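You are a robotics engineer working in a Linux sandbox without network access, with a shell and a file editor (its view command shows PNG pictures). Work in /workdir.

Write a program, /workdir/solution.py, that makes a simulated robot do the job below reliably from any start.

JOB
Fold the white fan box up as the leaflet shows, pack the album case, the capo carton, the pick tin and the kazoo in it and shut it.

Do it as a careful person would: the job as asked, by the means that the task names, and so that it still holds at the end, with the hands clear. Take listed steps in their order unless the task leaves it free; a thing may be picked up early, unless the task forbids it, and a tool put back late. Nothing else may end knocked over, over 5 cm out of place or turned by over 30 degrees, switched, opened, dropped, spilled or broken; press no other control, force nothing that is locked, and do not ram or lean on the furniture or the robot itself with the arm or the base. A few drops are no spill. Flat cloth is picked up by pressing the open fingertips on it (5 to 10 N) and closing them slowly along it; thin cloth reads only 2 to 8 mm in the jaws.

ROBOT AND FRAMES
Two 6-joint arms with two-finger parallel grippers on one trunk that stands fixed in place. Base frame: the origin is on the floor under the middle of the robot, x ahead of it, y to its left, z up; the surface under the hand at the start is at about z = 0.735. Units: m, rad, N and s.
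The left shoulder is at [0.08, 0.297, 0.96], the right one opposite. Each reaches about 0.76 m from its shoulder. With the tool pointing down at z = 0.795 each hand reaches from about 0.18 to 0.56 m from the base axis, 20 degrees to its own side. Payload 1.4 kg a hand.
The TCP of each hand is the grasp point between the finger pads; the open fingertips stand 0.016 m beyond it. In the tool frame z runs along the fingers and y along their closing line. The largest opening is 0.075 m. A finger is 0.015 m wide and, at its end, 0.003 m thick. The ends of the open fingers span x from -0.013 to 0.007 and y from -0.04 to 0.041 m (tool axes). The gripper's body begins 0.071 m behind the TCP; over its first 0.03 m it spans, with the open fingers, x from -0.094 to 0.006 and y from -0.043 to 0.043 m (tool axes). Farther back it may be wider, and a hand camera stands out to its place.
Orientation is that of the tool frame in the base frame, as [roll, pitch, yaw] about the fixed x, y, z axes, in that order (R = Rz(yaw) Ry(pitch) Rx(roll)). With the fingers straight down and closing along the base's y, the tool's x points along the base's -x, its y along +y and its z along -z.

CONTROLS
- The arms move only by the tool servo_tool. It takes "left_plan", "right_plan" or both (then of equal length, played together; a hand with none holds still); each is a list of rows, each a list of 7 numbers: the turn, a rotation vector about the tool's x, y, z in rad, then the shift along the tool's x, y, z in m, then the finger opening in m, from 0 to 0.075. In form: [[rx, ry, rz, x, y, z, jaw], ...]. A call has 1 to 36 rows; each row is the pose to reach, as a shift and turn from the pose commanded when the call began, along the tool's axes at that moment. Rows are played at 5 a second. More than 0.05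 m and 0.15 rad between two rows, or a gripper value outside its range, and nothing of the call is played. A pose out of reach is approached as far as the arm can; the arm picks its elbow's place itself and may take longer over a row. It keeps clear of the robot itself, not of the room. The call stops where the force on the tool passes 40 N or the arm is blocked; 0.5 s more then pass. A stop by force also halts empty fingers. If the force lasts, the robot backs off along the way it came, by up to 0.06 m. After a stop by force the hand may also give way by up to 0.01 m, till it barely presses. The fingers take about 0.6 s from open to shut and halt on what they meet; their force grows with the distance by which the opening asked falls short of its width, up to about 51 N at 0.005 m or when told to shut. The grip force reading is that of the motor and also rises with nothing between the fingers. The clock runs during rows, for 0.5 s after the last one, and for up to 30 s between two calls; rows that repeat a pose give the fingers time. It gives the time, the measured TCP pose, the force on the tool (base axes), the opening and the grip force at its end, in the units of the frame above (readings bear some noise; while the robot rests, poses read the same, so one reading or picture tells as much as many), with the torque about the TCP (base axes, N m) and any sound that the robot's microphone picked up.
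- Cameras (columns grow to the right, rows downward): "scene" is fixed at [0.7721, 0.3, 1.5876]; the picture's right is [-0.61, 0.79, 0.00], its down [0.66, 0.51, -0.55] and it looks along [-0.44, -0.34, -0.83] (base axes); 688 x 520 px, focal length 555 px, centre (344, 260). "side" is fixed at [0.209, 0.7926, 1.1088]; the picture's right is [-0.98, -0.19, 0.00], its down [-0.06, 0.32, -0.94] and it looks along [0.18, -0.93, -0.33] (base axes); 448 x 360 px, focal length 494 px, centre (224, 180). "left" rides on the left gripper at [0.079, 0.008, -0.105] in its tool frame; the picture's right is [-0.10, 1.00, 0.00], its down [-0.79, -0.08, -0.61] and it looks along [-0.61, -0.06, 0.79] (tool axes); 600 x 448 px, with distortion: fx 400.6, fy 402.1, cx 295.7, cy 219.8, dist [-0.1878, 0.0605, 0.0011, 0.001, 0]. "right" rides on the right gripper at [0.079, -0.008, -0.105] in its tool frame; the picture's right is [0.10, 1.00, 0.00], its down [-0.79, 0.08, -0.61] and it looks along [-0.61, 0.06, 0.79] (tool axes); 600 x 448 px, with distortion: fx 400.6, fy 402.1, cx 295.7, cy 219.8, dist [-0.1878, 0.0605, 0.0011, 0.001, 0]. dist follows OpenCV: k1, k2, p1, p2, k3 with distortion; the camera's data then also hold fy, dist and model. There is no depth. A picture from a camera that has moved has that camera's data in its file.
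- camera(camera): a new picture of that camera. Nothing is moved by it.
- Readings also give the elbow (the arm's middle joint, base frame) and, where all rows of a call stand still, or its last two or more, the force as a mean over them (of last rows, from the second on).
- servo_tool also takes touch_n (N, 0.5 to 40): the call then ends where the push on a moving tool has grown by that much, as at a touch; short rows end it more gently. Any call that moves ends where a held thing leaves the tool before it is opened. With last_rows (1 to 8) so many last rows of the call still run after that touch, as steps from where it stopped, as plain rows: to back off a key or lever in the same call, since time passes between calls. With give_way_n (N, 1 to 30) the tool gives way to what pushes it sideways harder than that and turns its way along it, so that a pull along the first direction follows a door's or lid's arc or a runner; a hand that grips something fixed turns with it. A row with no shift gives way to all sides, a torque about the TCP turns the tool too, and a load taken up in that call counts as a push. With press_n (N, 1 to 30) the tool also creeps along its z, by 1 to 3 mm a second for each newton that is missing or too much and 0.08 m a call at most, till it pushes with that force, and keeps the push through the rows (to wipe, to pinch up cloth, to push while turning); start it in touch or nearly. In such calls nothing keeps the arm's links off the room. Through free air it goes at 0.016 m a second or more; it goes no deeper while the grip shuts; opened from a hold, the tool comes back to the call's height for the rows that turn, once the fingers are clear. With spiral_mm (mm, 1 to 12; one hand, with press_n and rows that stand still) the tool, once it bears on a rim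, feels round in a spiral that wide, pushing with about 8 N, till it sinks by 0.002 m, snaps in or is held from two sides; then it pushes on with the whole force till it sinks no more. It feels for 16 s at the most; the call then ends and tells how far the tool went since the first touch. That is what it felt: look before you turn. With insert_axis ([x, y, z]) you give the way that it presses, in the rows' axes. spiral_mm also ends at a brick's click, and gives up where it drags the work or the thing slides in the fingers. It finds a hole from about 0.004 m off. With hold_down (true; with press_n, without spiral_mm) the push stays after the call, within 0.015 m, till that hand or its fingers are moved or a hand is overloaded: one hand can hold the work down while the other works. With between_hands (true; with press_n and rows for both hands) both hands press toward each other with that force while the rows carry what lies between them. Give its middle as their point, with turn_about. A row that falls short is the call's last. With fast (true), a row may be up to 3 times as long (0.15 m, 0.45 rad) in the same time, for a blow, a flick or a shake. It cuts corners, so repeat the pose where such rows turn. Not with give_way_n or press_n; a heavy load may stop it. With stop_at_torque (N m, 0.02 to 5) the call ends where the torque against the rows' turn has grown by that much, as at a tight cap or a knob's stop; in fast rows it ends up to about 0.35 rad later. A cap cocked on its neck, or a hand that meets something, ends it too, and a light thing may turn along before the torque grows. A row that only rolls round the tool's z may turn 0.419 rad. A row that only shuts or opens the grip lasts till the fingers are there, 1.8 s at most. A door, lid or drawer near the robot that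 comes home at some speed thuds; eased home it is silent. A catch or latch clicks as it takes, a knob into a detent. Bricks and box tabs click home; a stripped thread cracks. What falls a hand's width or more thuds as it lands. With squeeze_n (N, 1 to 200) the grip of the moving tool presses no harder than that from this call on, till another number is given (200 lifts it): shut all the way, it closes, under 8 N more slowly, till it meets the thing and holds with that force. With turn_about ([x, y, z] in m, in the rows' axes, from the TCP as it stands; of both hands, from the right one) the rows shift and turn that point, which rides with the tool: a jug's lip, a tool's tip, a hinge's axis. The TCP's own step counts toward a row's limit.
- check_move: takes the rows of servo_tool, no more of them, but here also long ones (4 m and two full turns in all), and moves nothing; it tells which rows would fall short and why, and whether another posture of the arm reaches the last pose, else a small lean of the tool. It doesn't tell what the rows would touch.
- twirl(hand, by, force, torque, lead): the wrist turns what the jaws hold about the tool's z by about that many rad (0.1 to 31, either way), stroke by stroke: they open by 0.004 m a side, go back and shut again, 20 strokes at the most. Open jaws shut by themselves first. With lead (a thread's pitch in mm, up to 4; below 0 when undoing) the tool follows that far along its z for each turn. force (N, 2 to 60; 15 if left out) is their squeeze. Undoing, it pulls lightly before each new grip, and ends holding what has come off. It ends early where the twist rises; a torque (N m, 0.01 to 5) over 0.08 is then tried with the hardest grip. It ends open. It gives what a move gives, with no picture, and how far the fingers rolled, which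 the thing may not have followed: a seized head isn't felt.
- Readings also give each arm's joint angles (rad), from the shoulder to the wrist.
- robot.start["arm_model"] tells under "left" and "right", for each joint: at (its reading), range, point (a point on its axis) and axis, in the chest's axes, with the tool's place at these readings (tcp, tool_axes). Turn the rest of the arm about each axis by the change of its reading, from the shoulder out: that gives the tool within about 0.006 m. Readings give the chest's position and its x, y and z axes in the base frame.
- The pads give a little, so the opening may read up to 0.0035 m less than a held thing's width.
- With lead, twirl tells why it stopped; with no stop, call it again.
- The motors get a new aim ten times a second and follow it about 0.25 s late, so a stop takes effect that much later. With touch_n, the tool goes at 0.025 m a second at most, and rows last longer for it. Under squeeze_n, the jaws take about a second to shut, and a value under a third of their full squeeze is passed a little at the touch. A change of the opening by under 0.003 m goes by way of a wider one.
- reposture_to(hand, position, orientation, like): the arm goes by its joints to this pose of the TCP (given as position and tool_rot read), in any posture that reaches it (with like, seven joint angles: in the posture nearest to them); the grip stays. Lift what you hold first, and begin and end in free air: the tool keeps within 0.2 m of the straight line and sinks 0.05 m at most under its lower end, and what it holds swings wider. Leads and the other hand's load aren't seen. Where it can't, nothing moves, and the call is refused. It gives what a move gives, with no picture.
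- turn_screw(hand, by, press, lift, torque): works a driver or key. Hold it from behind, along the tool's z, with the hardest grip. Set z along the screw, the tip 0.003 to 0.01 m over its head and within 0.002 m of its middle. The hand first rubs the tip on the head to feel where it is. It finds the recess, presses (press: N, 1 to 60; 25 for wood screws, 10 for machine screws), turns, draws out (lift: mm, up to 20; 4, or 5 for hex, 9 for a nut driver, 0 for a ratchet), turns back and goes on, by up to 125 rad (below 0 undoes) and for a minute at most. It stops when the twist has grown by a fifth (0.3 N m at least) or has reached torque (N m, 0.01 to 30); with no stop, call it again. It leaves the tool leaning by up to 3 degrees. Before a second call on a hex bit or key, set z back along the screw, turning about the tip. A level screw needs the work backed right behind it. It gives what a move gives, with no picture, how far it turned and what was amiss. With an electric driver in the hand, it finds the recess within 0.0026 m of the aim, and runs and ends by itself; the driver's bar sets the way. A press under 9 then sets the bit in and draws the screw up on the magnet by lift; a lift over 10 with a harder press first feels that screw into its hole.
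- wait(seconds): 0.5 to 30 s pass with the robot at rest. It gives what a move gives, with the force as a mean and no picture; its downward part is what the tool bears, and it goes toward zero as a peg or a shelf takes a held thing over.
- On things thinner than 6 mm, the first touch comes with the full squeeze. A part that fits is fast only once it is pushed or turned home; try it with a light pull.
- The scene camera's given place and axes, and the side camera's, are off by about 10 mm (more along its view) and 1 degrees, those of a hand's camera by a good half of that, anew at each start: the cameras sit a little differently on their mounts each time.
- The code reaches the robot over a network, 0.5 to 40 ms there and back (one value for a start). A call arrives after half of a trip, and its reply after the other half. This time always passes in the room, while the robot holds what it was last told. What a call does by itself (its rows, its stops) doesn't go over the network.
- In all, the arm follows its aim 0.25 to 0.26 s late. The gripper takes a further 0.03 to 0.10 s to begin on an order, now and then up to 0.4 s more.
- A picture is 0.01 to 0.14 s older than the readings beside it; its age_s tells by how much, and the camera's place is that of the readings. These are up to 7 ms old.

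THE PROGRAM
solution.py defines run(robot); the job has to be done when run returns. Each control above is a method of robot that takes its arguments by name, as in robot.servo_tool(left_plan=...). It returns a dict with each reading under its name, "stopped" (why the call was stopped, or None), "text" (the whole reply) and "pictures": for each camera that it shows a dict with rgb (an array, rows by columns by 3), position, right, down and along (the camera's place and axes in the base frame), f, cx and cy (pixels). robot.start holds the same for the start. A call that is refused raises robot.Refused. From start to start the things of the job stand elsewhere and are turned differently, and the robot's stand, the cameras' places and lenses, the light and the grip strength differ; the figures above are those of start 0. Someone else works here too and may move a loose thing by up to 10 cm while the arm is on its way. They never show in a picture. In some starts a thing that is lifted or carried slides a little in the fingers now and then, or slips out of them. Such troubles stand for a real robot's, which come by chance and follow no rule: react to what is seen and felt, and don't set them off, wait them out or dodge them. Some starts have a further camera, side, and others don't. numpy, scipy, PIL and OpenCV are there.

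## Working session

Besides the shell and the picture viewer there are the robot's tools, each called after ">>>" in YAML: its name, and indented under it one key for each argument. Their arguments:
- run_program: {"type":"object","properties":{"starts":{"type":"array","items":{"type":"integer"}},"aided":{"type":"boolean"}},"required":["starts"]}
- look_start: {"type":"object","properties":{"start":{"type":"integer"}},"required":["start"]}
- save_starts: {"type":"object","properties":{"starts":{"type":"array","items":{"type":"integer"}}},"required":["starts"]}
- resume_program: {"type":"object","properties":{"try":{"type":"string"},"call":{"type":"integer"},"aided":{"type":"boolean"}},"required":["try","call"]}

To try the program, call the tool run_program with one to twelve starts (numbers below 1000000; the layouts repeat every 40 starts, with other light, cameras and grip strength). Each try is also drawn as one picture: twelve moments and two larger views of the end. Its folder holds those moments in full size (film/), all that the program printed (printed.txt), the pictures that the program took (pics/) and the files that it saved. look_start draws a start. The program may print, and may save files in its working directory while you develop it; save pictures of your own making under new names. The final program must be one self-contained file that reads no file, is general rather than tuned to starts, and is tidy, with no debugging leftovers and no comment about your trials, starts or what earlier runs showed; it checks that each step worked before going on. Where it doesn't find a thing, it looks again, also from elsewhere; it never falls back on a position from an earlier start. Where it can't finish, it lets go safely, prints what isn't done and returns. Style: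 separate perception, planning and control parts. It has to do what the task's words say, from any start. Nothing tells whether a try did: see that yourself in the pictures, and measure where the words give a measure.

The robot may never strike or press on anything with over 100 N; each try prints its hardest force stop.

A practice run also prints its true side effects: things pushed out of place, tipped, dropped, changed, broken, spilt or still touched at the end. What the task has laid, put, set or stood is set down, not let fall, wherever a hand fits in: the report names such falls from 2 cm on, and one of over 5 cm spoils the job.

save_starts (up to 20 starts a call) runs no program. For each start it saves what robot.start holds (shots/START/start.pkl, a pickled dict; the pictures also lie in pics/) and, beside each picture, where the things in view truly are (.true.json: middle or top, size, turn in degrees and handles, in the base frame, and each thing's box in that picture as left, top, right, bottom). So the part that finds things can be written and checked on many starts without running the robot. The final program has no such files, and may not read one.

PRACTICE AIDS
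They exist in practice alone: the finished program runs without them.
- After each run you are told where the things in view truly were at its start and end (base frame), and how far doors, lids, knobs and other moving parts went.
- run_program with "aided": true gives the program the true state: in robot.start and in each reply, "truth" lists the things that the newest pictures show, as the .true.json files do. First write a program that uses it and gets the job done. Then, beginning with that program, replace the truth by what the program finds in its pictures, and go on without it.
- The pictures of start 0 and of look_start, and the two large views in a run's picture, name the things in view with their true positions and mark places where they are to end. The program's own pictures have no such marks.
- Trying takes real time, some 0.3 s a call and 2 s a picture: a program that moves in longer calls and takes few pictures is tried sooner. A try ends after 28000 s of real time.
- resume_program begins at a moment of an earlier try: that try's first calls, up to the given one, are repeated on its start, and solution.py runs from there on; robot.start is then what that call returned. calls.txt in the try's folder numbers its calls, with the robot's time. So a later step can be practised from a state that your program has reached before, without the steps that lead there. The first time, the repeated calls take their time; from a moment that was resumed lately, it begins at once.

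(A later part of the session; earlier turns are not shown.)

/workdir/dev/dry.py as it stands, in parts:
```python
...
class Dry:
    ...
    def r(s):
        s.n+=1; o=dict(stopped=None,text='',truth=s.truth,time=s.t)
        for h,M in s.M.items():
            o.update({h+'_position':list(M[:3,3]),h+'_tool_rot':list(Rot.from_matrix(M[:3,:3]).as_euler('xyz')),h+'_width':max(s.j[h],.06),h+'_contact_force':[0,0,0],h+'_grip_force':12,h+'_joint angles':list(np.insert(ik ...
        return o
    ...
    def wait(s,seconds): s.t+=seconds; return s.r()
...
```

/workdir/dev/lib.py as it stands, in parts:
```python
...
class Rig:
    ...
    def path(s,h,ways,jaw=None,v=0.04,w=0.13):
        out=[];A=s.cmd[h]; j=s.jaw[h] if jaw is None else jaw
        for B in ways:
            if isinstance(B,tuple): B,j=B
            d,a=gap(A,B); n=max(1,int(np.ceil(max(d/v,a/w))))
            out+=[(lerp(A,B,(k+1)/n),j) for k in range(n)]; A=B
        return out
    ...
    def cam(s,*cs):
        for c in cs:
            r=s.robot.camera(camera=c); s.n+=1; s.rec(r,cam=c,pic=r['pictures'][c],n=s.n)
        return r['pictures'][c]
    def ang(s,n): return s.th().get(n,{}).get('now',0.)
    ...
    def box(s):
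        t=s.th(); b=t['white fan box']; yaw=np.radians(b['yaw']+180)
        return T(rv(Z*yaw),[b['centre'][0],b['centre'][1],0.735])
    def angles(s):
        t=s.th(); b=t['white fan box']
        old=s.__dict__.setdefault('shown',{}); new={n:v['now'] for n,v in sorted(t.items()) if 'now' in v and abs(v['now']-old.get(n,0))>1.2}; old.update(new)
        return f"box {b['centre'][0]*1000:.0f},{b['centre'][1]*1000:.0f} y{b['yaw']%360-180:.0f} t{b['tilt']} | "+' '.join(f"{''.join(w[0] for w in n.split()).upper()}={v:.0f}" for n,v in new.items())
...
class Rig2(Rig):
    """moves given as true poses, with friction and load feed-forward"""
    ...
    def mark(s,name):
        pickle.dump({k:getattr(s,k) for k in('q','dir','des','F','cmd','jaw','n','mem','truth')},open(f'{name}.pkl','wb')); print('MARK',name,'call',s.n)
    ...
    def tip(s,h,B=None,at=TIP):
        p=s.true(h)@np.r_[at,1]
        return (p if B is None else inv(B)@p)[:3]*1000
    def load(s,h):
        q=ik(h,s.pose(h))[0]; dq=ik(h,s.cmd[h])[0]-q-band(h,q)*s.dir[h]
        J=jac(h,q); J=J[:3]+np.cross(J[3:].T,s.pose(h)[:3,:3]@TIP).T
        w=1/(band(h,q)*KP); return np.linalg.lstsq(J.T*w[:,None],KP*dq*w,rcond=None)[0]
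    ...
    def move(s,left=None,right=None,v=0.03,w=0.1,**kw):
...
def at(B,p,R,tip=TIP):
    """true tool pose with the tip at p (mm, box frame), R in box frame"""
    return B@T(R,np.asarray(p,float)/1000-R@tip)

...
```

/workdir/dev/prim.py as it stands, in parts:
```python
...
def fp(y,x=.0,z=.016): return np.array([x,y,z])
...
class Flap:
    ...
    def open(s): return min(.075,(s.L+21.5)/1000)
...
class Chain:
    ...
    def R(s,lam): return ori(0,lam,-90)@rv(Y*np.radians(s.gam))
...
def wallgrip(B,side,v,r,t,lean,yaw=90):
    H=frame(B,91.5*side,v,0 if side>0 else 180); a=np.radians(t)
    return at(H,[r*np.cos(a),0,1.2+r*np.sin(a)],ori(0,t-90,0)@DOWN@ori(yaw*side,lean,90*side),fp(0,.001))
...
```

```bash
cd /workdir; cat dev/prim.py; echo ------; cat solution.py
```

```text
from lib import *
def fp(y,x=.0,z=.016): return np.array([x,y,z])
def frame(B,u,v,head): return B@T(rv(Z*np.radians(head)),[u/1000,v/1000,0])
class Flap:
    """crease frame H: x outward, z up"""
    def __init__(s,g,h,H,L,yaw,name):
        s.g,s.h,s.H,s.L,s.yaw,s.name=g,h,H,L,yaw,name; s.sg=np.sign(ori(yaw)[0,1]); s.Rb=H[:3,:3]
    gam=0
    def px(s): return .001 if abs(s.gam)<1 else .007 if s.gam<0 else -.005
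    def pa(s,w): return fp(-s.sg*w/2,s.px())
    def pb(s,w): return fp(s.sg*w/2,s.px())
    def M(s,x,z,t,p): return at(s.H,[x,0,z],ori(s.yaw,t,0)@rv(Y*np.radians(s.gam)),p)
    def go(s,W,**k): return s.g.move(**{s.h:W},**k)
    def F(s,x,z): return s.Rb@[x,0,z]
    def w(s): return s.g.r[s.h+'_width']
    def gf(s): return s.g.r[s.h+'_grip_force']
    def st(s,l):
        g=s.g; print(f"  {l}: w={s.w()*1000:.1f} gf={s.gf()} A{g.tip(s.h,s.H,s.pa(s.w()))} B{g.tip(s.h,s.H,s.pb(s.w()))} f={s.Rb.T@g.f(s.h)} {g.ang(s.name)}")
    def open(s): return min(.075,(s.L+21.5)/1000)
    def start(s,G=12,N=19,P=7):
        L=s.L; w=s.open(); pb,pa=s.pb,s.pa
        s.go([dict(M=s.M(L+8,50,-6,pb(w)),jaw=w,F=[0,0,0]),s.M(L+8,8,-6,pb(w)),dict(M=s.M(L+8,0,-6,pb(w)),F=[0,0,-1.5],at=pb(w),n=2),
              dict(M=s.M(L-3,0,-6,pb(w)),F=s.F(-2.5,-1.5),at=pb(w),n=3)],squeeze_n=200)
        for k in range(4):
            x=s.g.tip(s.h,s.H,pb(w))[0]
            if x<L-1.5: break
            s.go([dict(M=s.M(L-3-(k+1)*5,0,-6,pb(w)),n=2)])
        W=[dict(M=s.M(x,0,-4.5,pb(w)),F=s.F(-3,-N),at=pb(w))]
        for k in range(8):
            f=(k+1)/8; j=w-.0035*(k//2+1); w1=max(j,w-.009)
            W.append(dict(M=s.M(x,0,-4.5+4*f,pb(w1)),jaw=j,n=1,F=[s.F(-3-(P-3)*f,-N*(1-f)),s.F(0,-N*f)],at=[pb(w1),pa(w1)]))
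        s.go(W,squeeze_n=G); s.st('squeeze')
        if s.gf()<G-5: s.tl=0; return
        s.H=s.H@T(np.eye(3),[(s.g.tip(s.h,s.H,pb(s.w()))[0]-L)/1000,0,0])
        s.swing(0,L-s.w()*1000,G,N,P,range(3,34,3),(16,3))
    def swing(s,t0,xa,G,N0,P0,steps,end=None):
        L=s.L; t0=np.radians(t0); h=L*np.sin(t0); W=[]
        for k,d in enumerate(steps):
            N,P=(N0,P0) if end is None else np.array([N0,P0])+(np.array(end)-[N0,P0])*(k+1)/len(steps)
            t=t0+np.radians(d); e=np.array([-xa+L*np.cos(t),L*np.sin(t)]); D=np.hypot(*e); w=np.sqrt(D*D-h*h)/1000; tl=np.arctan2(e[1],e[0])-np.arcsin(h/D)
            S=G+(P*np.cos(tl)+N*np.sin(tl))/2; Ft=(230/L*min(1,d/8)-S*np.sin(t-tl))/np.cos(t-tl)
            fx,fz=-S*np.cos(tl)-Ft*np.sin(tl),-S*np.sin(tl)+Ft*np.cos(tl)
            W.append(dict(M=s.M(xa,2,np.degrees(tl)-1,s.pa(w)),F=[s.F(-P-fx,-N-fz),s.F(fx,fz)],at=[s.pa(w),s.pb(w)+[0,0,-h/1000]],n=1,jaw=.02))
        s.go(W,squeeze_n=G); s.tl=np.degrees(tl); s.st('top'); s.g.wait(3)
    def release(s):
        w=s.open()
        s.go([dict(M=s.M(-10,6,s.tl,s.pa(w)),jaw=w,F=[0,0,0],n=4),dict(M=s.M(-10,50,0,s.pa(w)))],squeeze_n=200)
    def grip(s,t0,G,N,P):
        w=s.open(); w1=(s.L*np.cos(np.radians(t0))+5)/1000
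        s.go([dict(M=s.M(-11,50,-1,s.pa(w)),jaw=w,F=[0,0,0]),s.M(-11,8,-1,s.pa(w)),dict(M=s.M(-11,2,-1,s.pa(w)),F=[0,0,-N],at=s.pa(w)),dict(M=s.M(-5,2,-1,s.pa(w1)),F=s.F(-P,-N),at=s.pa(w1),jaw=.02,n=7)],squeeze_n=G); s.st('grip')
    def stroke(s,t0):
        G=np.interp(t0,[5,20],[11,8]); N=np.interp(t0,[5,20],[17,12]); P=np.interp(t0,[5,20],[5,1])
        s.grip(t0,G,N,P); s.swing(t0,-4,G,N,P,range(4,45,4),(12,1))
    def pinch(s,t0,N=11):
        s.grip(t0,8,N,1); w=(s.L*np.cos(np.radians(t0))+2)/1000; c=s.pa(0)
        s.go([dict(M=s.M(-2,2,15,s.pa(w)),F=[0,0,-N],at=s.pa(w),n=4)]); s.st('lean')
        s.go([dict(M=s.M(-2,3,18,c),F=[0,0,-7],at=c,jaw=0,n=8)],squeeze_n=30); s.st('pinch')
        d=lambda t:np.array([-np.sin(np.radians(t)),np.cos(np.radians(t))])*6+[0,1.2]
        s.go([dict(M=s.M(*d(30),30,c),F=[0,0,-4],at=c),dict(M=s.M(*d(47),47,c),F=[s.F(0,-4),s.F(-4,-4),s.F(4,4)],at=[c,c-[0,0,.04],c],n=4)],squeeze_n=40); s.st('over')
        s.g.wait(10); s.st('held')
        s.go([dict(M=s.M(*d(-5),-5,c),F=[0,0,-1]),dict(jaw=.03,n=3),dict(M=s.M(10,85,-5,c),F=[0,0,0])],squeeze_n=200)
def fold(g,h,where,L,yaw,name,gam=0):
    for k in range(9):
        g.cam('scene'); t=g.ang(name); print(g.angles()); f=Flap(g,h,frame(g.box(),*where),L,yaw,name)
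        if t>70: return
        if t>30: f.gam=gam; f.pinch(t); continue
        f.start() if t<5 else f.stroke(t)
        f.release()
    raise RuntimeError('no fold')
def settle(g,h,M,tol=1.5,n=3,**w):
    """go to M and correct by the readings"""
    g.move(**{h:[dict(M=M,**w)]}); C=M.copy()
    for k in range(n):
        E=g.true(h); dp=M[:3,3]-E[:3,3]; dr=vr(M[:3,:3]@E[:3,:3].T)
        if np.linalg.norm(dp)*1000<tol and np.linalg.norm(dr)<.012: break
        C=T(rv(dr)@C[:3,:3],C[:3,3]+dp); g.move(**{h:[dict(M=C,n=2)]})
def drag(g,B0,B1,h='right',p=(0,0),yaw=0,N=8):
    R=ori(yaw); A=lambda B,z: at(B,[p[0],p[1],z],R); go=lambda W:g.move(**{h:W})
    go([dict(M=A(B0,70),jaw=.075,F=[0,0,0]),A(B0,10),dict(M=A(B0,2),F=[0,0,-N])])
    E0=g.true(h); G=B1@inv(B0)@E0; C=A(B1,2)
    for k in range(4):
        E=g.true(h); d=(G[:3,3]-E[:3,3])*[1,1,0]; a=vr(G[:3,:3]@E[:3,:3].T)[2]
        print('  drag',d*1000,np.degrees(a))
        if np.linalg.norm(d)<.004 and abs(a)<.03: break
        if k: C=T(rv(Z*a)@C[:3,:3],C[:3,3]+d)
        go([dict(M=C,F=.45*N*unit(d)-N*Z,v=.02)])
    E=g.true(h); B=E@inv(E0)@B0; B=T(rv(Z*np.arctan2(B[1,0],B[0,0])),[B[0,3],B[1,3],.735])
    go([dict(M=A(B,2),F=[0,0,-2]),dict(M=A(B,70),F=[0,0,0])]); return B
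def place(x,y,yaw): return T(rv(Z*np.radians(yaw)),[x,y,.735])
def carry(g,h,B0,B1,t=79,side=1,v=-20,lean=0):
    """pinch a standing side wall and slide the box"""
    def M(B,r,w=0):
        H=frame(B,91.5*side,v,0 if side>0 else 180); a=np.radians(t)
        return at(H,[r*np.cos(a),0,1.2+r*np.sin(a)],ori(90*side,t-90,0)@rv(Y*np.radians(lean)),fp(0,.001))
    go=lambda W,**k:g.move(**{h:W},**k)
    go([dict(M=M(B0,85),jaw=.04,F=[0,0,0]),M(B0,18),dict(jaw=0,n=5)],squeeze_n=40); print('  carry w',g.r[h+'_width'])
    E0=g.true(h); G=B1@inv(B0)@E0; settle(g,h,G,tol=2.5,v=.02)
    B=g.true(h)@inv(E0)@B0; B=T(rv(Z*np.arctan2(B[1,0],B[0,0])),[B[0,3],B[1,3],.735])
    go([dict(jaw=.04,n=3),M(B,85)],squeeze_n=200); print('  carried',B[:3,3]*1000,np.degrees(np.arctan2(B[1,0],B[0,0]))); return B
def blade(w=0):
    return np.array([[x,sy*(w/2+3+.287*d),16-d] for d in np.arange(0,72,2.) for x in(7,-5-.94*d-.73*max(0,d-53)) for sy in(1,-1)])
def earpose(B,s,e,th,ph,R,r=42,hg=34):
    th,ph=np.radians([th,ph]); w=np.array([s*np.cos(th),0,np.sin(th)]); n=np.array([-s*np.sin(th),0,np.cos(th)])
    d=np.cos(ph)*e*Y+np.sin(ph)*n; m=np.cos(ph)*n-np.sin(ph)*e*Y
    P=(blade()-TIP*1000)@R.T; off=(P[P@w<51.5-hg]@m).max()+1.3
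    return at(B,np.array([s*91.5,e*78.2,1.2])+hg*w+r*d-off*m,R)
def up(M,z): return T(M[:3,:3],M[:3,3]+[0,0,z/1000])
def ear(g,B,s,e,R,h='right',hold=7):
    E=lambda ph,th,hg:earpose(B,s,e,th,ph,R,46,hg)
    g.move(**{h:[dict(M=up(E(-15,76,18),60),jaw=0.002,F=[0,0,0]),E(-15,76,18),E(0,77,18)]+[dict(M=E(*p),v=.015) for p in((20,86,20),(45,87,28),(70,85,35),(95,78,35),(115,72,33),(135,72,30),(140,72,30))]})
    g.wait(hold); print('  tip',g.tip(h,B),(inv(B)@g.des[h]@np.r_[TIP,1])[:3]*1000,g.angles())
    g.move(**{h:[E(115,72,33),E(85,76,35),up(E(85,76,35),45)]})
import coll,itertools
def earori(B,s,e,other):
    best=(-9,)
    for yaw,a,b in itertools.product(range(-105,136,15),range(-20,41,10),range(-20,31,10)):
        R=ori(yaw,np.hypot(a,b),np.degrees(np.arctan2(b,a))); P=(blade()-TIP*1000)@R.T; P=P[abs(P[:,2]-30)<4]
        slope=max((P@[-s*np.cos(p),-e*np.sin(p),0]).max()/30 for p in(.35,.7))
        cost=.01*max(slope,0)+.00005*np.hypot(a,b)
        if .015-cost<best[0]: continue
        m=coll.margin('right',[earpose(B,s,e,80,p,R,46,20) for p in(-15,45,90,145)]+[up(earpose(B,s,e,80,-15,R,46,20),60)],other)
        best=max(best,(min(m,.015)-cost,yaw,a,b,slope,m))
    print('  ear',s,e,np.round(best,3).tolist()); _,yaw,a,b,*_=best
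    return ori(yaw,np.hypot(a,b),np.degrees(np.arctan2(b,a)))

def lean2(yaw,a,b):
    return ori(yaw,np.hypot(a,b),np.degrees(np.arctan2(b,a)))
def hold(g,B,p,R,N,h='right',z0=110):
    c=fp(0,.003); A=lambda z:at(B,[p[0],p[1],z],R,c)
    g.move(**{h:[dict(M=A(z0),jaw=.002,F=[0,0,0]),A(10),dict(M=A(2),F=[0,0,-N],at=c)]})
def unhold(g,h,z=100): g.move(**{h:[dict(F=[0,0,0]),up(g.des[h],z)]})
class Chain:
    def __init__(s,g,B,gam=20,u=0): s.g,s.B,s.gam,s.u=g,B,gam,u; s.Rb=B[:3,:3]
    def R(s,lam): return ori(0,lam,-90)@rv(Y*np.radians(s.gam))
    def pa(s,w): return fp(-w/2,-.005 if s.gam>0 else .007)
    def pb(s,w): return fp(w/2,-.005 if s.gam>0 else .007)
    def M(s,v,z,lam,p): return at(s.B,[s.u,v,z],s.R(lam),p)
    def F(s,v,z): return s.Rb@[0,v,z]
    def go(s,W,**k): return s.g.move(left=W,**k)
    def st(s,l):
        g=s.g; w=g.r['left_width']; print(f"  {l}: w={w*1000:.1f} A{g.tip('left',s.B,s.pa(w))} B{g.tip('left',s.B,s.pb(w))} f={s.Rb.T@g.f('left')}",g.angles())
    def lift(s,P=7,lam=3):
        w=.04; b=s.pb(w); L=110.5
        s.go([dict(M=s.M(202,60,lam,b),jaw=w,F=[0,0,0]),s.M(202,8,lam,b),dict(M=s.M(202,0,lam,b),F=[0,0,-1.5],at=b,n=2),dict(M=s.M(190,0,lam,b),F=s.F(-3,-1.5),at=b,n=4),dict(F=s.F(-P,-1),at=b,n=3)]); s.st('edge')
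        L=s.g.tip('left',s.B,b)[1]-81.5; W=[]
        for t in (1,2,4,6,9,12,16,20,25,30,35,40,45,50,56,62,68,75,82,90):
            a=np.radians(t); p=np.interp(t,[30,70],[P,3]); T_=2.1*min(1,t/8)
            W.append(dict(M=s.M(81.5+L*np.cos(a),L*np.sin(a),lam,b),F=s.F(-p*np.cos(a)-T_*np.sin(a),-p*np.sin(a)+T_*np.cos(a)),at=b,n=1))
        for k in range(0,20,5): s.go(W[k:k+5]); s.st('lift')
        s.g.wait(4); s.go([dict(M=s.M(170,100,lam,b),F=[0,0,0]),s.M(170,140,lam,b)])
def wallgrip(B,side,v,r,t,lean,yaw=90):
    H=frame(B,91.5*side,v,0 if side>0 else 180); a=np.radians(t)
    return at(H,[r*np.cos(a),0,1.2+r*np.sin(a)],ori(0,t-90,0)@DOWN@ori(yaw*side,lean,90*side),fp(0,.001))
def roll(B,rho,side=-1): return B@T(np.eye(3),[-side*.0915,0,0])@T(rv(-side*Y*np.radians(rho)),[0,0,0])@T(np.eye(3),[side*.0915,0,0])
def scoop(g,c,B,G,P=4):
    a0=c.pa(0.002); k=a0+[0,-.008,-.018]; lam=35; L=110.5
    g.move(right=[roll(B,16)@inv(B)@G],left=[dict(M=c.M(212,70,lam,k),jaw=.002,F=[0,0,0])]); c.st('rolled')
    c.go([c.M(212,25,lam,k),dict(M=c.M(190,25,lam,k),F=c.F(-2,0),at=k,v=.012)]); c.st('edge')
    def arc(t):
        a=np.radians(t); p=np.interp(t,[20,55],[P,0]); return dict(M=c.M(81.5+L*np.cos(a),L*np.sin(a),lam,k),F=c.F(-p*np.cos(a)-2.1*np.sin(a),-p*np.sin(a)+2.1*np.cos(a)),at=k,n=2)
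    g.move(right=[dict(M=G,F=[0,0,-10],n=6)],left=[dict(arc(18),n=6)]); c.st('down')
    c.go([arc(t) for t in(25,33,42,52,62)]); c.st('60')
def flat(B): return T(rv(Z*np.arctan2(B[1,0],B[0,0])),[B[0,3],B[1,3],.735])
def rollover(g,c,track,w=.046):
    c.B=track(); a=c.pa(w); W=[dict(M=c.M(106,92,32,c.pa(.01)),F=c.F(-2.3,.6),at=a,jaw=.01,n=3),dict(M=c.M(84,97,28,a),F=c.F(-3,0),at=a,jaw=w,n=4)]
    def arc(ps,r,lam):
        p=np.radians(ps); f=(220+ps*.8)/(r-5); return dict(M=c.M(80-r*np.sin(p),57+r*np.cos(p),lam,a),F=c.F(-f*np.cos(p),-f*np.sin(p)),at=a,n=2)
    c.go(W); c.st('90')
    for ps in ([(15,43,25),(30,43,22),(45,43,18)],[(60,43,14),(75,43,10),(90,43,5)]):
        c.B=track(); c.go([arc(*p) for p in ps]); c.st('roll%d'%ps[-1][0])
    c.B=track(); g.move(right=[dict(F=[0,0,0],n=2),dict(jaw=.035,n=3)]); c.st('free')
    c.go([dict(M=c.M(39,40,0,a),F=c.F(1,-9),at=a,n=4)]); c.st('d40')
    c.go([dict(M=c.M(40,25,0,a),F=c.F(2,-9),at=a,n=3),dict(M=c.M(40,10,0,a),F=c.F(0,-6),at=a,n=3)]); c.st('d10')
    z=c.pa(.0095)
    c.go([dict(M=c.M(73,12,0,z),F=[0,0,-4],at=z,jaw=0,n=12)],squeeze_n=20); c.st('shut')
    c.go([dict(F=[0,0,-10],at=z,n=4)],squeeze_n=50); c.st('press')
    c.go([dict(F=[0,0,0],n=2),dict(jaw=.03,n=3),c.M(73,80,0,z)],squeeze_n=200); c.st('off')
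------
import sys; sys.path.insert(0,'/workdir/dev')
from prim import *
@guarded
def run(robot,G):
    g=Rig2(robot,'/workdir/runs/043_start0/locked.pkl'); G.append(g); B=g.mem['B']; Rb=B[:3,:3]; w=.03
    RL=ori(-90,25,-90); RR=ori(90,15,90); pl=fp(-w/2,.001); pr=fp(-w/2,.001)
    print(RL[:,1],RR[:,1])
    g.move(right=[dict(M=up(g.des['right'],80),jaw=w)])
    L=lambda u,z:at(B,[u,45,z],RL,pl if RL[0,1]>0 else fp(w/2,.001)); R=lambda u,z:at(B,[u,-20,z],RR,pr)
    g.move(right=[R(103,95)]); g.move(left=[dict(M=L(-103,95),jaw=w)])
    g.move(left=[L(-103,35),dict(M=L(-93,35),n=3)],right=[R(103,35),dict(M=R(93,35),n=3)]); print(g.angles())
    for f in(2,4,7):
        g.move(left=[dict(F=Rb@[f,0,0],n=4)],right=[dict(F=Rb@[-f,0,0],n=4)]); g.wait(1); print(f,g.tip('left',B),g.tip('right',B),[g.ang(k) for k in('wall top','inner wall','left side','right side')])
    g.move(left=[dict(M=L(-103,35),F=[0,0,0]),L(-103,95)],right=[dict(M=R(103,35),F=[0,0,0]),R(103,95)]); g.wait(2)
    g.cam('scene'); print([g.ang(k) for k in('wall top','inner wall','left side','right side')],g.angles()); g.mem['B']=g.box(); g.mark('locked')
```

```bash
cd /workdir; cat dev/kin.py dev/coll.py dev/dry.py dev/model.py; ls runs/043_start0 runs/043_start0/film runs/042_start0; cat runs/043_start0/printed.txt; cat runs/042_start0/printed.txt
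```

```text
import numpy as np
from scipy.spatial.transform import Rotation as Rot
BASE_X, BASE_Y, SH_Z, SH_R = 0.06, 0.3, 0.96, 0.02
UPPER, FORE, FORE_OFF, WRIST, TOOL_Z, TOOL_X = 0.264, 0.245, 0.06, 0.0737, 0.1668, 0.044
LO=np.array([-2.583,-1.536,0.035,-1.536,0.035,-2.059]); HI=np.array([3.019,2.059,3.054,1.536,3.107,2.059])
SGN={'left':1.0,'right':-1.0}
def rv(v):
    x,y,z=v; a=(x*x+y*y+z*z)**.5; K=np.array([[0,-z,y],[z,0,-x],[-y,x,0.]])
    return np.eye(3)+K if a<1e-9 else np.eye(3)+np.sin(a)/a*K+(1-np.cos(a))/a/a*K@K
def vr(R): return Rot.from_matrix(R).as_rotvec()
def rpy(a): return Rot.from_euler('xyz',a).as_matrix()
def unit(v):
    v=np.asarray(v,float); return v/np.linalg.norm(v)
def T(R,p):
    M=np.eye(4); M[:3,:3]=R; M[:3,3]=p; return M
def inv(M): return T(M[:3,:3].T,-M[:3,:3].T@M[:3,3])
X,Y,Z=np.eye(3)
DOWN=np.diag([-1.,1,-1])
def fk(side,q,full=False):
    s=SGN[side]; psi=-s*q[0]
    r=np.array([np.cos(psi),np.sin(psi),0]); a=np.cross(Z,r)
    d=lambda t: np.sin(t)*r+np.cos(t)*Z
    b=np.array([BASE_X,s*BASE_Y,SH_Z]); sh=b+SH_R*r
    el=sh+UPPER*d(q[1]); t=q[1]+q[2]
    w=el+FORE*d(t)+FORE_OFF*d(t-np.pi/2); t+=q[3]
    c=w+WRIST*d(t)
    ax6=s*d(t-np.pi/2)
    R=np.column_stack([np.cross(a,d(t)),a,d(t)])
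    R=rv(ax6*(q[4]-np.pi/2))@R
    R=R@rv(-s*Z*q[5])
    p=c+R@[TOOL_X,0,TOOL_Z]
    if full: return T(R,p),[b,sh,el,w,c,c],[-s*Z,a,a,a,ax6,-s*R[:,2]]
    return T(R,p)
def ik(side,M):
    s=SGN[side]; R=M[:3,:3]; c=M[:3,3]-R@[TOOL_X,0,TOOL_Z]
    psi=np.arctan2(c[1]-s*BASE_Y,c[0]-BASE_X)
    r=np.array([np.cos(psi),np.sin(psi),0]); a=np.cross(Z,r)
    z=R[:,2]; t=np.arctan2(z@r,z[2])%(2*np.pi)
    d=np.sin(t)*r+np.cos(t)*Z
    q5=np.pi/2+s*np.arcsin(np.clip(z@a,-1,1))
    R0=rv(s*(-np.cos(t)*r+np.sin(t)*Z)*(q5-np.pi/2))@np.column_stack([np.cross(a,d),a,d])
    q6=-s*np.arctan2(R[:,0]@R0[:,1],R[:,0]@R0[:,0])
    w=c-WRIST*d-np.array([BASE_X,s*BASE_Y,SH_Z])-SH_R*r
    L=np.hypot(w@r,w[2]); F=np.hypot(FORE,FORE_OFF)
    cs=(L*L-UPPER**2-F*F)/(2*UPPER*F)
    over=max(0,cs-1)
    e=np.arccos(np.clip(cs,-1,1))
    q2=np.arctan2(w@r,w[2])-np.arctan2(F*np.sin(e),UPPER+F*np.cos(e))
    q3=e+np.arctan2(FORE_OFF,FORE)
    q=np.array([-s*psi,q2,q3,t-q2-q3,q5,q6])
    margin=min((q-LO).min(),(HI-q).min(),e-0.25-over)
    return q,margin
def q6(r,side): return np.delete(np.array(r[side+'_joint angles']),2)
def pose(r,side): return T(rpy(r[side+'_tool_rot']),r[side+'_position'])
from model import *
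def surf(lo,hi,step=.03):
    g=[np.linspace(a,b,max(2,int(np.ceil((b-a)/step))+1)) for a,b in zip(lo,hi)]
    P=np.stack(np.meshgrid(*g,indexing='ij'),-1).reshape(-1,3)
    return P[(np.isclose(P,lo)|np.isclose(P,hi)).any(1)]
PTS=[surf(lo,hi) for f,lo,hi in BOX]
def sdf(P,M,lo,hi):
    Q=(P-M[:3,3])@M[:3,:3]; d=np.maximum(np.array(lo)-Q,Q-np.array(hi))
    return np.linalg.norm(np.maximum(d,0),axis=1)+np.minimum(d.max(1),0)
def cloud(h,q):
    F=frames(h,q); return [P@F[f][:3,:3].T+F[f][:3,3] for P,(f,lo,hi) in zip(PTS,BOX)],F
def armarm(ql,qr):
    A,Fl=cloud('left',ql); Bc,Fr=cloud('right',qr); best=(9,)
    for i,(f,lo,hi) in enumerate(BOX):
        for j in range(len(BOX)):
            best=min(best,(sdf(A[j],Fr[f],lo,hi).min(),'L%d'%j,'R%d'%i),(sdf(Bc[j],Fl[f],lo,hi).min(),'L%d'%i,'R%d'%j))
    return best
PLATE=((-.12,-.42,.793),(.178,.42,.857))
def plate(h,q):
    A,F=cloud(h,q); return min((sdf(a,np.eye(4),*PLATE).min(),i) for i,a in enumerate(A[:7]))
ALL=np.vstack(PTS[:7]); IDX=np.concatenate([[i]*len(p) for i,p in enumerate(PTS[:7])])
def margin(h,Ms,other=None,why=False):
    o='left' if h=='right' else 'right'; Fo=frames(o,ik(o,other)[0]) if other is not None else None; r=[9,9,9]
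    for M in Ms:
        q,m=ik(h,M); r[0]=min(r[0],(m-.05)*.15)
        if r[0]<-.01 and not why: return r[0]
        P=np.vstack(cloud(h,q)[0][:7]); r[1]=min(r[1],sdf(P,np.eye(4),*PLATE).min()-.012)
        if Fo: r[2]=min(r[2],min(sdf(P,Fo[f],lo,hi).min() for f,lo,hi in BOX[:7])-.02)
    return np.array(r)*1000 if why else min(r)
"""kinematic stand-in: catches exceptions, row limits and reach before a real try"""
import sys,os,pickle,json,glob,runpy; sys.path.insert(0,'/workdir/dev')
from kin import *
class Refused(Exception): pass
class Dry:
    Refused=Refused
    def __init__(s,n,state=None):
        s.start=pickle.load(open(f'/workdir/shots/{n}/start.pkl','rb')); from layouts import L
        s.truth=list(L[n].values()); s.start['truth']=s.truth
        s.M={h:pose(s.start,h) for h in SGN}; s.j={h:.075 for h in SGN}; s.n=0; s.t=0
        if state:
            d=pickle.load(open("/workdir/"+state,"rb")); s.M=dict(d['cmd']); s.start.update(s.r()); B=d['mem'].get('B')
            if B is not None: b=[t for t in s.truth if t['name']=='white fan box'][0]; b['centre']=list(B[:3,3]); b['yaw']=np.degrees(np.arctan2(B[1,0],B[0,0]))-180
    def r(s):
        s.n+=1; o=dict(stopped=None,text='',truth=s.truth,time=s.t)
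        for h,M in s.M.items():
            o.update({h+'_position':list(M[:3,3]),h+'_tool_rot':list(Rot.from_matrix(M[:3,:3]).as_euler('xyz')),h+'_width':max(s.j[h],.06),h+'_contact_force':[0,0,0],h+'_grip_force':12,h+'_joint angles':list(np.insert(ik(h,M)[0],2,0))})
        return o
    def servo_tool(s,**k):
        for h in SGN:
            pl=k.get(h+'_plan')
            if pl: assert len(pl)<=36; s.M[h]=s.M[h]@T(rv(pl[-1][:3]),pl[-1][3:6]); s.j[h]=pl[-1][6]; n=len(pl)
        s.t+=.2*n+.5; return s.r()
    def reposture_to(s,hand,position,orientation,**k): s.M[hand]=T(rpy(orientation),position); return s.r()
    def wait(s,seconds): s.t+=seconds; return s.r()
    def camera(s,camera): s.n+=1; return dict(pictures=s.start['pictures'],truth=s.truth)
if __name__=='__main__':
    os.makedirs('/tmp/dry',exist_ok=True); os.chdir('/tmp/dry'); r=Dry(int(sys.argv[1]),*sys.argv[2:]); import io,contextlib
    with contextlib.redirect_stdout(sys.stdout if os.environ.get("V") else io.StringIO()): runpy.run_path('/workdir/solution.py')['run'](r)
    print('dry ok',r.n,'calls',round(r.t),'s')
from kin import *
# boxes: (frame, lo, hi); frames: tool, j5 (wrist centre, before roll), j4 (wrist link), fore, upper
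def frames(h,q):
    M,pts,ax=fk(h,q,True); a=ax[1]
    def fr(p,d): return T(np.column_stack([np.cross(a,d),a,d]),p)
    psi=-SGN[h]*q[0]; r=np.array([np.cos(psi),np.sin(psi),0]); d=lambda t:np.sin(t)*r+np.cos(t)*Z
    return dict(tool=M,j5=T(M[:3,:3]@rv(SGN[h]*Z*q[5]),pts[4]),j4=fr(pts[3],d(q[1]+q[2]+q[3])),fore=fr(pts[2],d(q[1]+q[2])),upper=fr(pts[1],d(q[1])),base=fr(pts[0],Z))
BOX=[('tool',(-.094,-.05,-.1),(.006,.05,-.071)),('tool',(-.078,-.034,-.145),(-.01,.034,-.1)),('tool',(.07,-.022,-.13),(.1,.022,-.1)),
 ('j5',(-.03,-.03,-.03),(.03,.03,.03)),('j4',(-.075,-.03,.04),(-.03,.03,.105)),('j4',(-.03,-.035,-.03),(.03,.035,.04)),
 ('fore',(-.09,-.033,.0),(-.03,.033,.245)),('upper',(-.035,-.04,-.03),(.035,.04,.3)),('base',(-.04,-.04,-.05),(.06,.04,.04))]
WORLD=[((-.12,-.4,.85),(.12,.4,.893))]
def corners(lo,hi): return np.array([[x,y,z] for x in(lo[0],hi[0]) for y in(lo[1],hi[1]) for z in(lo[2],hi[2])])
EDG=[(0,1),(2,3),(4,5),(6,7),(0,2),(1,3),(4,6),(5,7),(0,4),(1,5),(2,6),(3,7)]
runs/042_start0:
calls.txt
film
film.png
level.pkl
log.pkl
pics
pinched.pkl
printed.txt
solution.py

runs/043_start0:
calls.txt
film
film.png
locked.pkl
log.pkl
loose.pkl
pics
printed.txt
solution.py

runs/043_start0/film:
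00_304s.png
01_304s.png
02_323s.png
03_323s.png
04_334s.png
05_334s.png
06_352s.png
07_352s.png
08_352s.png
09_352s.png
10_352s.png
11_352s.png
box 415,-133 y-5 t0 | FW=90 IW=110 LBE=84 LFE=90 LS=88 RBE=82 RFE=90 RS=91 WT=70
  free: w=8.4 A[-5.3 75.6  8.1] B[-5.4 84.   8.1] f=[-0.9 -0.4  9.6] box 415,-133 y-5 t0 | 
  up: w=14.3 A[-6.1 70.5 27.4] B[-6.1 84.8 27.3] f=[ 1.4 -1.1 -1.2] box 415,-133 y-5 t0 | 
  light: w=8.6 A[-5.8 73.2 30. ] B[-5.8 81.8 30. ] f=[ 0.9 -0.5 -0.3] box 414,-135 y-5 t0 | RS=89
  slide: w=8.6 A[-5.4 72.9 25. ] B[-5.4 81.5 25. ] f=[-3.3  1.5 26.7] box 414,-135 y-5 t0 | 
  w: w=8.6 A[-5.3 73.4 24.2] B[-5.3 82.  24.2] f=[-2.9  1.4 27.6] box 414,-135 y-6 t0 | 
  loose: w=17.8 A[-4.1 69.3  6.8] B[-4.  87.1  6.8] f=[-1.2  1.3  1.2] box 414,-135 y-6 t0 | 
MARK loose call 126
  off: w=1.4 A[-2.1 72.8 68.5] B[-2.1 74.2 68.5] f=[ 2.4 -2.1  0.4] box 414,-136 y-6 t0 | 
  press: w=1.4 A[-1.4 71.5 59.6] B[-1.4 72.9 59.6] f=[ 0.3 -1.8 24.7] box 414,-136 y-6 t0 | IW=108
  off: w=1.4 A[-4.1 77.4 92.9] B[-4.1 78.8 92.9] f=[-0.5 -0.5 -1.1] box 414,-136 y-6 t0 | 
box 414,-136 y-6 t0 | 
MARK locked call 131
box 414,-133 y-4 t0 | FW=46 IW=8 LBE=84 LFE=84 LS=78 RBE=82 RFE=85 RS=86 WT=9
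  up: w=2.7 A[ 16.4 147.7  81.8] B[ 16.3 149.9  80.2] f=[-0.2  1.9 -0.7] box 414,-133 y-4 t0 | RFE=88 RS=91
  90: w=30.0 A[11.9 83.5 86.6] B[ 12.2 108.6  70.2] f=[-0.7  2.6  2.3] box 414,-133 y-5 t0 | FW=88 IW=5 LFE=89 RFE=90 WT=6
  roll45: w=29.7 A[ 9.3 57.1 76.6] B[ 9.3 83.9 63.8] f=[0.5 6.3 4.9] box 415,-134 y-5 t0 | FW=91 IW=17 LFE=98 RFE=107 WT=36
  roll75: w=30.0 A[ 9.6 50.4 66.9] B[ 9.6 78.9 57.5] f=[-1.3  5.6 11.2] box 415,-134 y-5 t0 | LFE=104 LS=82 RFE=109 WT=60
  roll90: w=30.0 A[10.3 50.3 64.5] B[10.5 79.4 56.9] f=[-3.5  4.8 16.3] box 415,-134 y-5 t0 | WT=63
  w: w=30.0 A[10.2 50.2 64.5] B[10.4 79.2 57. ] f=[-1.6  3.6 15.8] box 415,-134 y-5 t0 | IW=16 LS=83 RFE=107 WT=65
MARK level call 114
  down: w=46.2 A[-4.2 40.9  6.5] B[-3.9 87.1  6.7] f=[-0.7 -0.4 19. ] box 414,-134 y-5 t0 | FW=88 IW=41 LFE=90 LS=90 RFE=90 WT=97
  shut: w=13.2 A[-3.  70.5  7.4] B[-3.  83.7  7.2] f=[-0.2  0.7 10.4] box 415,-134 y-5 t0 | FW=90 IW=105 LS=88 WT=70
  full: w=8.4 A[-3.  75.3  8.1] B[-3.1 83.7  8. ] f=[ 0.  -1.5  9.9] box 415,-134 y-5 t0 | IW=110
  w: w=8.4 A[-3.1 75.4  8.1] B[-3.1 83.8  8. ] f=[ 0.4 -1.5  9.2] box 415,-133 y-5 t0 | 
  w: w=8.4 A[-2.9 75.6  8.1] B[-2.9 84.   8. ] f=[ 0.3 -1.3  9.2] box 415,-133 y-5 t0 | 
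MARK pinched call 119
  pump: w=8.4 A[-1.5 74.9  8. ] B[-1.4 83.3  8. ] f=[ 2.  -2.8 11.2] box 415,-134 y-5 t0 | IW=107 WT=73
  pump: w=8.4 A[-1.2 75.4  7.9] B[-1.2 83.8  7.9] f=[-2.  -0.2 10.8] box 415,-133 y-5 t0 | 
box 415,-133 y-5 t0 | 
```

View /workdir/start0/pics/000_scene.png

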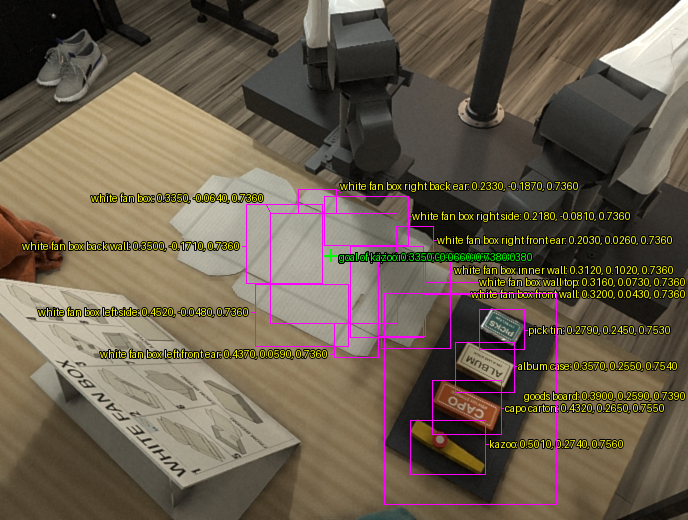

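```bash
cd /workdir; cat runs/042_start0/solution.py; echo -----; cat runs/043_start0/solution.py; echo ----; cat runs/038_start0/solution.py; ls runs/043_start0/pics; python3 - <<'E'
import pickle
L=pickle.load(open('runs/043_start0/log.pkl','rb'))
for t in L[-1]['truth']: print(t)
E
```

```text
import sys; sys.path.insert(0,'/workdir/dev')
from prim import *
@guarded
def run(robot,G):
    g=Rig2(robot,'/workdir/runs/038_start0/scooped.pkl'); G.append(g); g.cam('scene'); B=g.box()
    c=Chain(g,B,-18,10); print(g.angles())
    H=B@T(np.eye(3),[-.0915,0,.0012]); E=g.true('right')
    g.move(right=[dict(M=H@T(rv(Y*np.radians(5)),[0,0,0])@inv(H)@E,F=[0,0,-10],n=3)]); K=inv(g.true('right'))@B; track=lambda:flat(g.true('right')@K); c.st('up')
    w=.046; a=c.pa(w); z=c.pa(.0095)
    c.go([dict(M=c.M(106,85,32,c.pa(.01)),F=c.F(-2.3,.6),at=a,jaw=.01,n=3),dict(M=c.M(84,84,32,a),F=c.F(-3,0),at=a,jaw=.03,n=4)]); c.st('90')
    def arc(ps,r,lam,f,dr,j):
        p=np.radians(ps); return dict(M=c.M(80-r*np.sin(p),57+r*np.cos(p),lam,c.pa(j)),F=c.F(-f*np.cos(p)-dr*np.sin(p),-f*np.sin(p)+dr*np.cos(p)),at=c.pa(j),n=2,jaw=j)
    for ps in ([(15,27,30,8,0,.03),(30,27,28,9,0,.03),(45,27,25,10,1,.03)],[(60,27,22,11,2,.03),(75,27,18,12,3,.03)],[(90,27,14,13,3,.03)]):
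        c.B=track(); c.go([arc(*p) for p in ps]); c.st('roll%d'%ps[-1][0])
    g.wait(3); c.st('w'); g.mark('level')
    c.go([dict(M=c.M(41,52,3,a),F=c.F(-3,-11),at=a,jaw=w,n=4),dict(M=c.M(41,30,0,a),F=c.F(1,-12),at=a,n=4),dict(M=c.M(41,8,0,a),F=c.F(1,-14),at=a,n=4)]); c.st('down')
    c.go([dict(M=c.M(73,8,0,z),F=[0,0,-10],at=z,jaw=0,n=14)],squeeze_n=30); c.st('shut')
    c.go([dict(F=[0,0,-10],at=z,n=6)],squeeze_n=200); c.st('full')
    for k in range(2): g.wait(4); c.st('w')
    g.mark('pinched')
    for k in range(2):
        c.go([dict(jaw=.016,n=3,F=[0,0,-3],at=z),dict(jaw=0,n=4,F=[0,0,-12],at=z)]); c.st('pump')
    g.cam('scene','left'); print(g.angles())
-----
import sys; sys.path.insert(0,'/workdir/dev')
from prim import *
@guarded
def run(robot,G):
    g=Rig2(robot,'/workdir/runs/042_start0/pinched.pkl'); G.append(g); g.cam('scene'); B=g.box()
    c=Chain(g,B,-18,0); print(g.angles()); z=c.pa(.0095)
    g.move(right=[dict(F=[0,0,0],n=2),dict(jaw=.035,n=3)],squeeze_n=200); c.st('free')
    c.go([dict(jaw=.014,n=3,F=[0,0,0]),c.M(73,32,0,z)]); c.st('up')
    c.go([dict(jaw=0,n=5)],squeeze_n=18); c.st('light')
    c.go([dict(M=c.M(73,8,0,z),F=[0,0,-18],at=z,n=8)]); c.st('slide')
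    g.wait(2); c.st('w')
    c.go([dict(F=[0,0,0],n=4),dict(jaw=.018,n=3)]); c.st('loose'); g.mark('loose')
    if g.ang('wall top')+g.ang('inner wall')>172:
        c.go([dict(jaw=.03,n=2),c.M(66,75,0,z),dict(M=c.M(72,70,0,c.pa(.002)),jaw=.002,n=3)],squeeze_n=200); c.st('off')
        c.go([c.M(73,60,0,c.pa(.002)),dict(M=c.M(73,55,0,c.pa(.002)),F=[0,0,-20],at=z,n=7)]); c.st('press')
        c.go([dict(F=[0,0,0],n=4),c.M(73,100,0,z)]); c.st('off')
    g.cam('scene','left'); print(g.angles()); g.mem['B']=g.box(); g.mark('locked')
----
import sys; sys.path.insert(0,'/workdir/dev')
from prim import *
@guarded
def run(robot,G):
    g=Rig2(robot,'/workdir/runs/037_start0/lifted.pkl'); G.append(g); B=g.mem['B']
    unhold(g,'right'); W=lambda r,t:wallgrip(B,-1,-40,r,t,33)
    g.move(right=[dict(M=W(100,80),jaw=.045),W(16,80),dict(M=W(16,84),jaw=0,n=6)],squeeze_n=200); print(g.r['right_width'],g.angles())
    g.cam('scene'); B=g.mem['B']=g.box(); g.mark('held')
    c=Chain(g,B,-18,10); scoop(g,c,B,g.des['right']); g.cam('scene'); g.mark('scooped')
    rollover(g,c)
    g.cam('scene','left'); print(g.angles()); g.mem['B']=g.box(); g.mark('rolled')
163_scene.json
163_scene.png
174_scene.json
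174_scene.png
175_left.json
175_left.png
{'name': 'white fan box', 'centre': [0.414, -0.136, 0.737], 'size': [0.183, 0.163, 0.003], 'yaw': 174.0, 'tilt': 0, 'foot_top_z': [0.735, 0.738]}
{'name': 'album case', 'centre': [0.357, 0.255, 0.754], 'size': [0.08, 0.044, 0.02], 'yaw': -84.0, 'tilt': 0, 'foot_top_z': [0.744, 0.764]}
{'name': 'white fan box inside', 'top': [0.414, -0.138, 0.738], 'size': [0.156, 0.126], 'yaw': 174.0}
{'name': 'capo carton', 'centre': [0.432, 0.265, 0.755], 'size': [0.095, 0.04, 0.022], 'yaw': -81.0, 'tilt': 0, 'foot_top_z': [0.744, 0.766]}
{'name': 'pick tin', 'centre': [0.279, 0.245, 0.753], 'size': [0.062, 0.046, 0.018], 'yaw': -87.0, 'tilt': 0, 'foot_top_z': [0.744, 0.762]}
{'name': 'kazoo', 'centre': [0.501, 0.274, 0.756], 'size': [0.114, 0.024, 0.024], 'yaw': -86.0, 'tilt': 0, 'foot_top_z': [0.744, 0.768]}
{'name': 'white fan box left side', 'centre': [0.506, -0.145, 0.763], 'moves': 'turns', 'axis': [-0.1, -1.0, 0.0], 'pivot': [0.505, -0.145, 0.737], 'now': 88.3, 'shut_open': [90.0, 0.0]}
{'name': 'white fan box left back ear', 'centre': [0.469, -0.223, 0.764], 'handles': [[0.446, -0.223, 0.754]], 'moves': 'turns', 'axis': [-0.03, 0.0, -1.0], 'pivot': [0.498, -0.223, 0.764], 'now': 84.1, 'shut_open': [90.0, 0.0]}
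{'name': 'white fan box left front ear', 'centre': [0.484, -0.064, 0.764], 'handles': [[0.461, -0.062, 0.754]], 'moves': 'turns', 'axis': [0.03, 0.0, 1.0], 'pivot': [0.513, -0.067, 0.764], 'now': 89.6, 'shut_open': [90.0, 0.0]}
{'name': 'white fan box back wall', 'centre': [0.403, -0.244, 0.737], 'moves': 'turns', 'axis': [-1.0, 0.1, 0.0], 'pivot': [0.406, -0.217, 0.737], 'now': -0.0, 'shut_open': [90.0, 0.0]}
{'name': 'white fan box front wall', 'centre': [0.422, -0.055, 0.763], 'moves': 'turns', 'axis': [1.0, -0.1, 0.0], 'pivot': [0.422, -0.055, 0.736], 'now': 89.8, 'shut_open': [90.0, 0.0]}
{'name': 'white fan box wall top', 'centre': [0.421, -0.058, 0.791], 'moves': 'turns', 'axis': [1.0, -0.1, 0.0], 'pivot': [0.422, -0.055, 0.79], 'now': 69.7, 'shut_open': [90.0, 0.0]}
{'name': 'white fan box left lid wing', 'centre': [0.51, -0.339, 0.737], 'handles': [[0.526, -0.353, 0.737]], 'moves': 'turns', 'axis': [-0.05, -1.0, 0.0], 'pivot': [0.49, -0.335, 0.737], 'now': 1.0, 'shut_open': [90.0, 0.0]}
{'name': 'goods board', 'centre': [0.39, 0.259, 0.739], 'size': [0.17, 0.3, 0.009], 'yaw': -82.0, 'tilt': 0, 'foot_top_z': [0.735, 0.744]}
{'name': 'white fan box inner wall', 'centre': [0.421, -0.062, 0.766], 'handles': [[0.421, -0.062, 0.748]], 'moves': 'turns', 'axis': [1.0, -0.1, 0.0], 'pivot': [0.421, -0.061, 0.792], 'now': 108.6, 'shut_open': [90.0, 0.0]}
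{'name': 'box leaflet', 'centre': [0.715, -0.119, 0.868], 'size': [0.42, 0.193, 0.265], 'yaw': -91.0, 'tilt': 0, 'foot_top_z': [0.735, 1.0]}
{'name': 'white fan box right side', 'centre': [0.322, -0.127, 0.763], 'moves': 'turns', 'axis': [0.1, 1.0, 0.0], 'pivot': [0.323, -0.127, 0.737], 'now': 88.3, 'shut_open': [90.0, 0.0]}
{'name': 'white fan box lid', 'centre': [0.405, -0.33, 0.736], 'moves': 'turns', 'axis': [-1.0, 0.05, 0.0], 'pivot': [0.409, -0.254, 0.736], 'now': 0.0, 'shut_open': [90.0, 0.0]}
{'name': 'white fan box right back ear', 'centre': [0.343, -0.212, 0.764], 'handles': [[0.365, -0.217, 0.76]], 'moves': 'turns', 'axis': [-0.03, 0.0, 1.0], 'pivot': [0.314, -0.205, 0.764], 'now': 81.8, 'shut_open': [90.0, 0.0]}
{'name': 'white fan box right front ear', 'centre': [0.359, -0.052, 0.764], 'handles': [[0.381, -0.054, 0.76]], 'moves': 'turns', 'axis': [0.03, 0.0, -1.0], 'pivot': [0.329, -0.049, 0.764], 'now': 89.6, 'shut_open': [90.0, 0.0]}
{'name': 'white fan box right lid wing', 'centre': [0.286, -0.339, 0.737], 'handles': [[0.268, -0.35, 0.737]], 'moves': 'turns', 'axis': [0.1, 1.0, 0.0], 'pivot': [0.307, -0.338, 0.736], 'now': 0.4, 'shut_open': [90.0, 0.0]}
```

```bash
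cd /workdir; cat > solution.py <<'E'
import sys; sys.path.insert(0,'/workdir/dev')
from prim import *
@guarded
def run(robot,G):
    g=Rig2(robot,'/workdir/runs/043_start0/locked.pkl'); G.append(g); B=g.mem['B']; Rb=B[:3,:3]
    A=lambda:[g.ang(k) for k in('wall top','inner wall','left side','right side','front wall')]
    g.move(right=[dict(M=wallgrip(B,-1,-40,16,90,33),jaw=0,n=6)],squeeze_n=200); print(g.r['right_width'],A())
    g.move(right=[dict(M=wallgrip(B,-1,-40,16,93,33),F=[0,0,-6],n=3)]); print(A())
    c=Chain(g,B,-20,0); R=c.R(25); p=fp(0,.007); L=lambda u,z:at(B,[u,50,z],R,p)
    g.move(left=[L(108,85),L(108,42),dict(M=L(97,42),n=3)]); print(A())
    for f in(2,4,7):
        g.move(left=[dict(F=Rb@[-f,0,0],n=4)]); g.wait(1); print(f,g.tip('left',B,p),A())
    g.move(left=[dict(M=L(108,42),F=[0,0,0]),L(108,95)]); g.wait(2); print(A())
    g.move(right=[dict(F=[0,0,0],n=2),dict(jaw=.035,n=3)]); g.wait(2)
    g.cam('scene'); print(A(),g.angles()); g.mem['B']=g.box(); g.mark('locked')
E
python3 dev/dry.py 0 runs/043_start0/locked.pkl
```

```text
dry ok 15 calls 19 s
```

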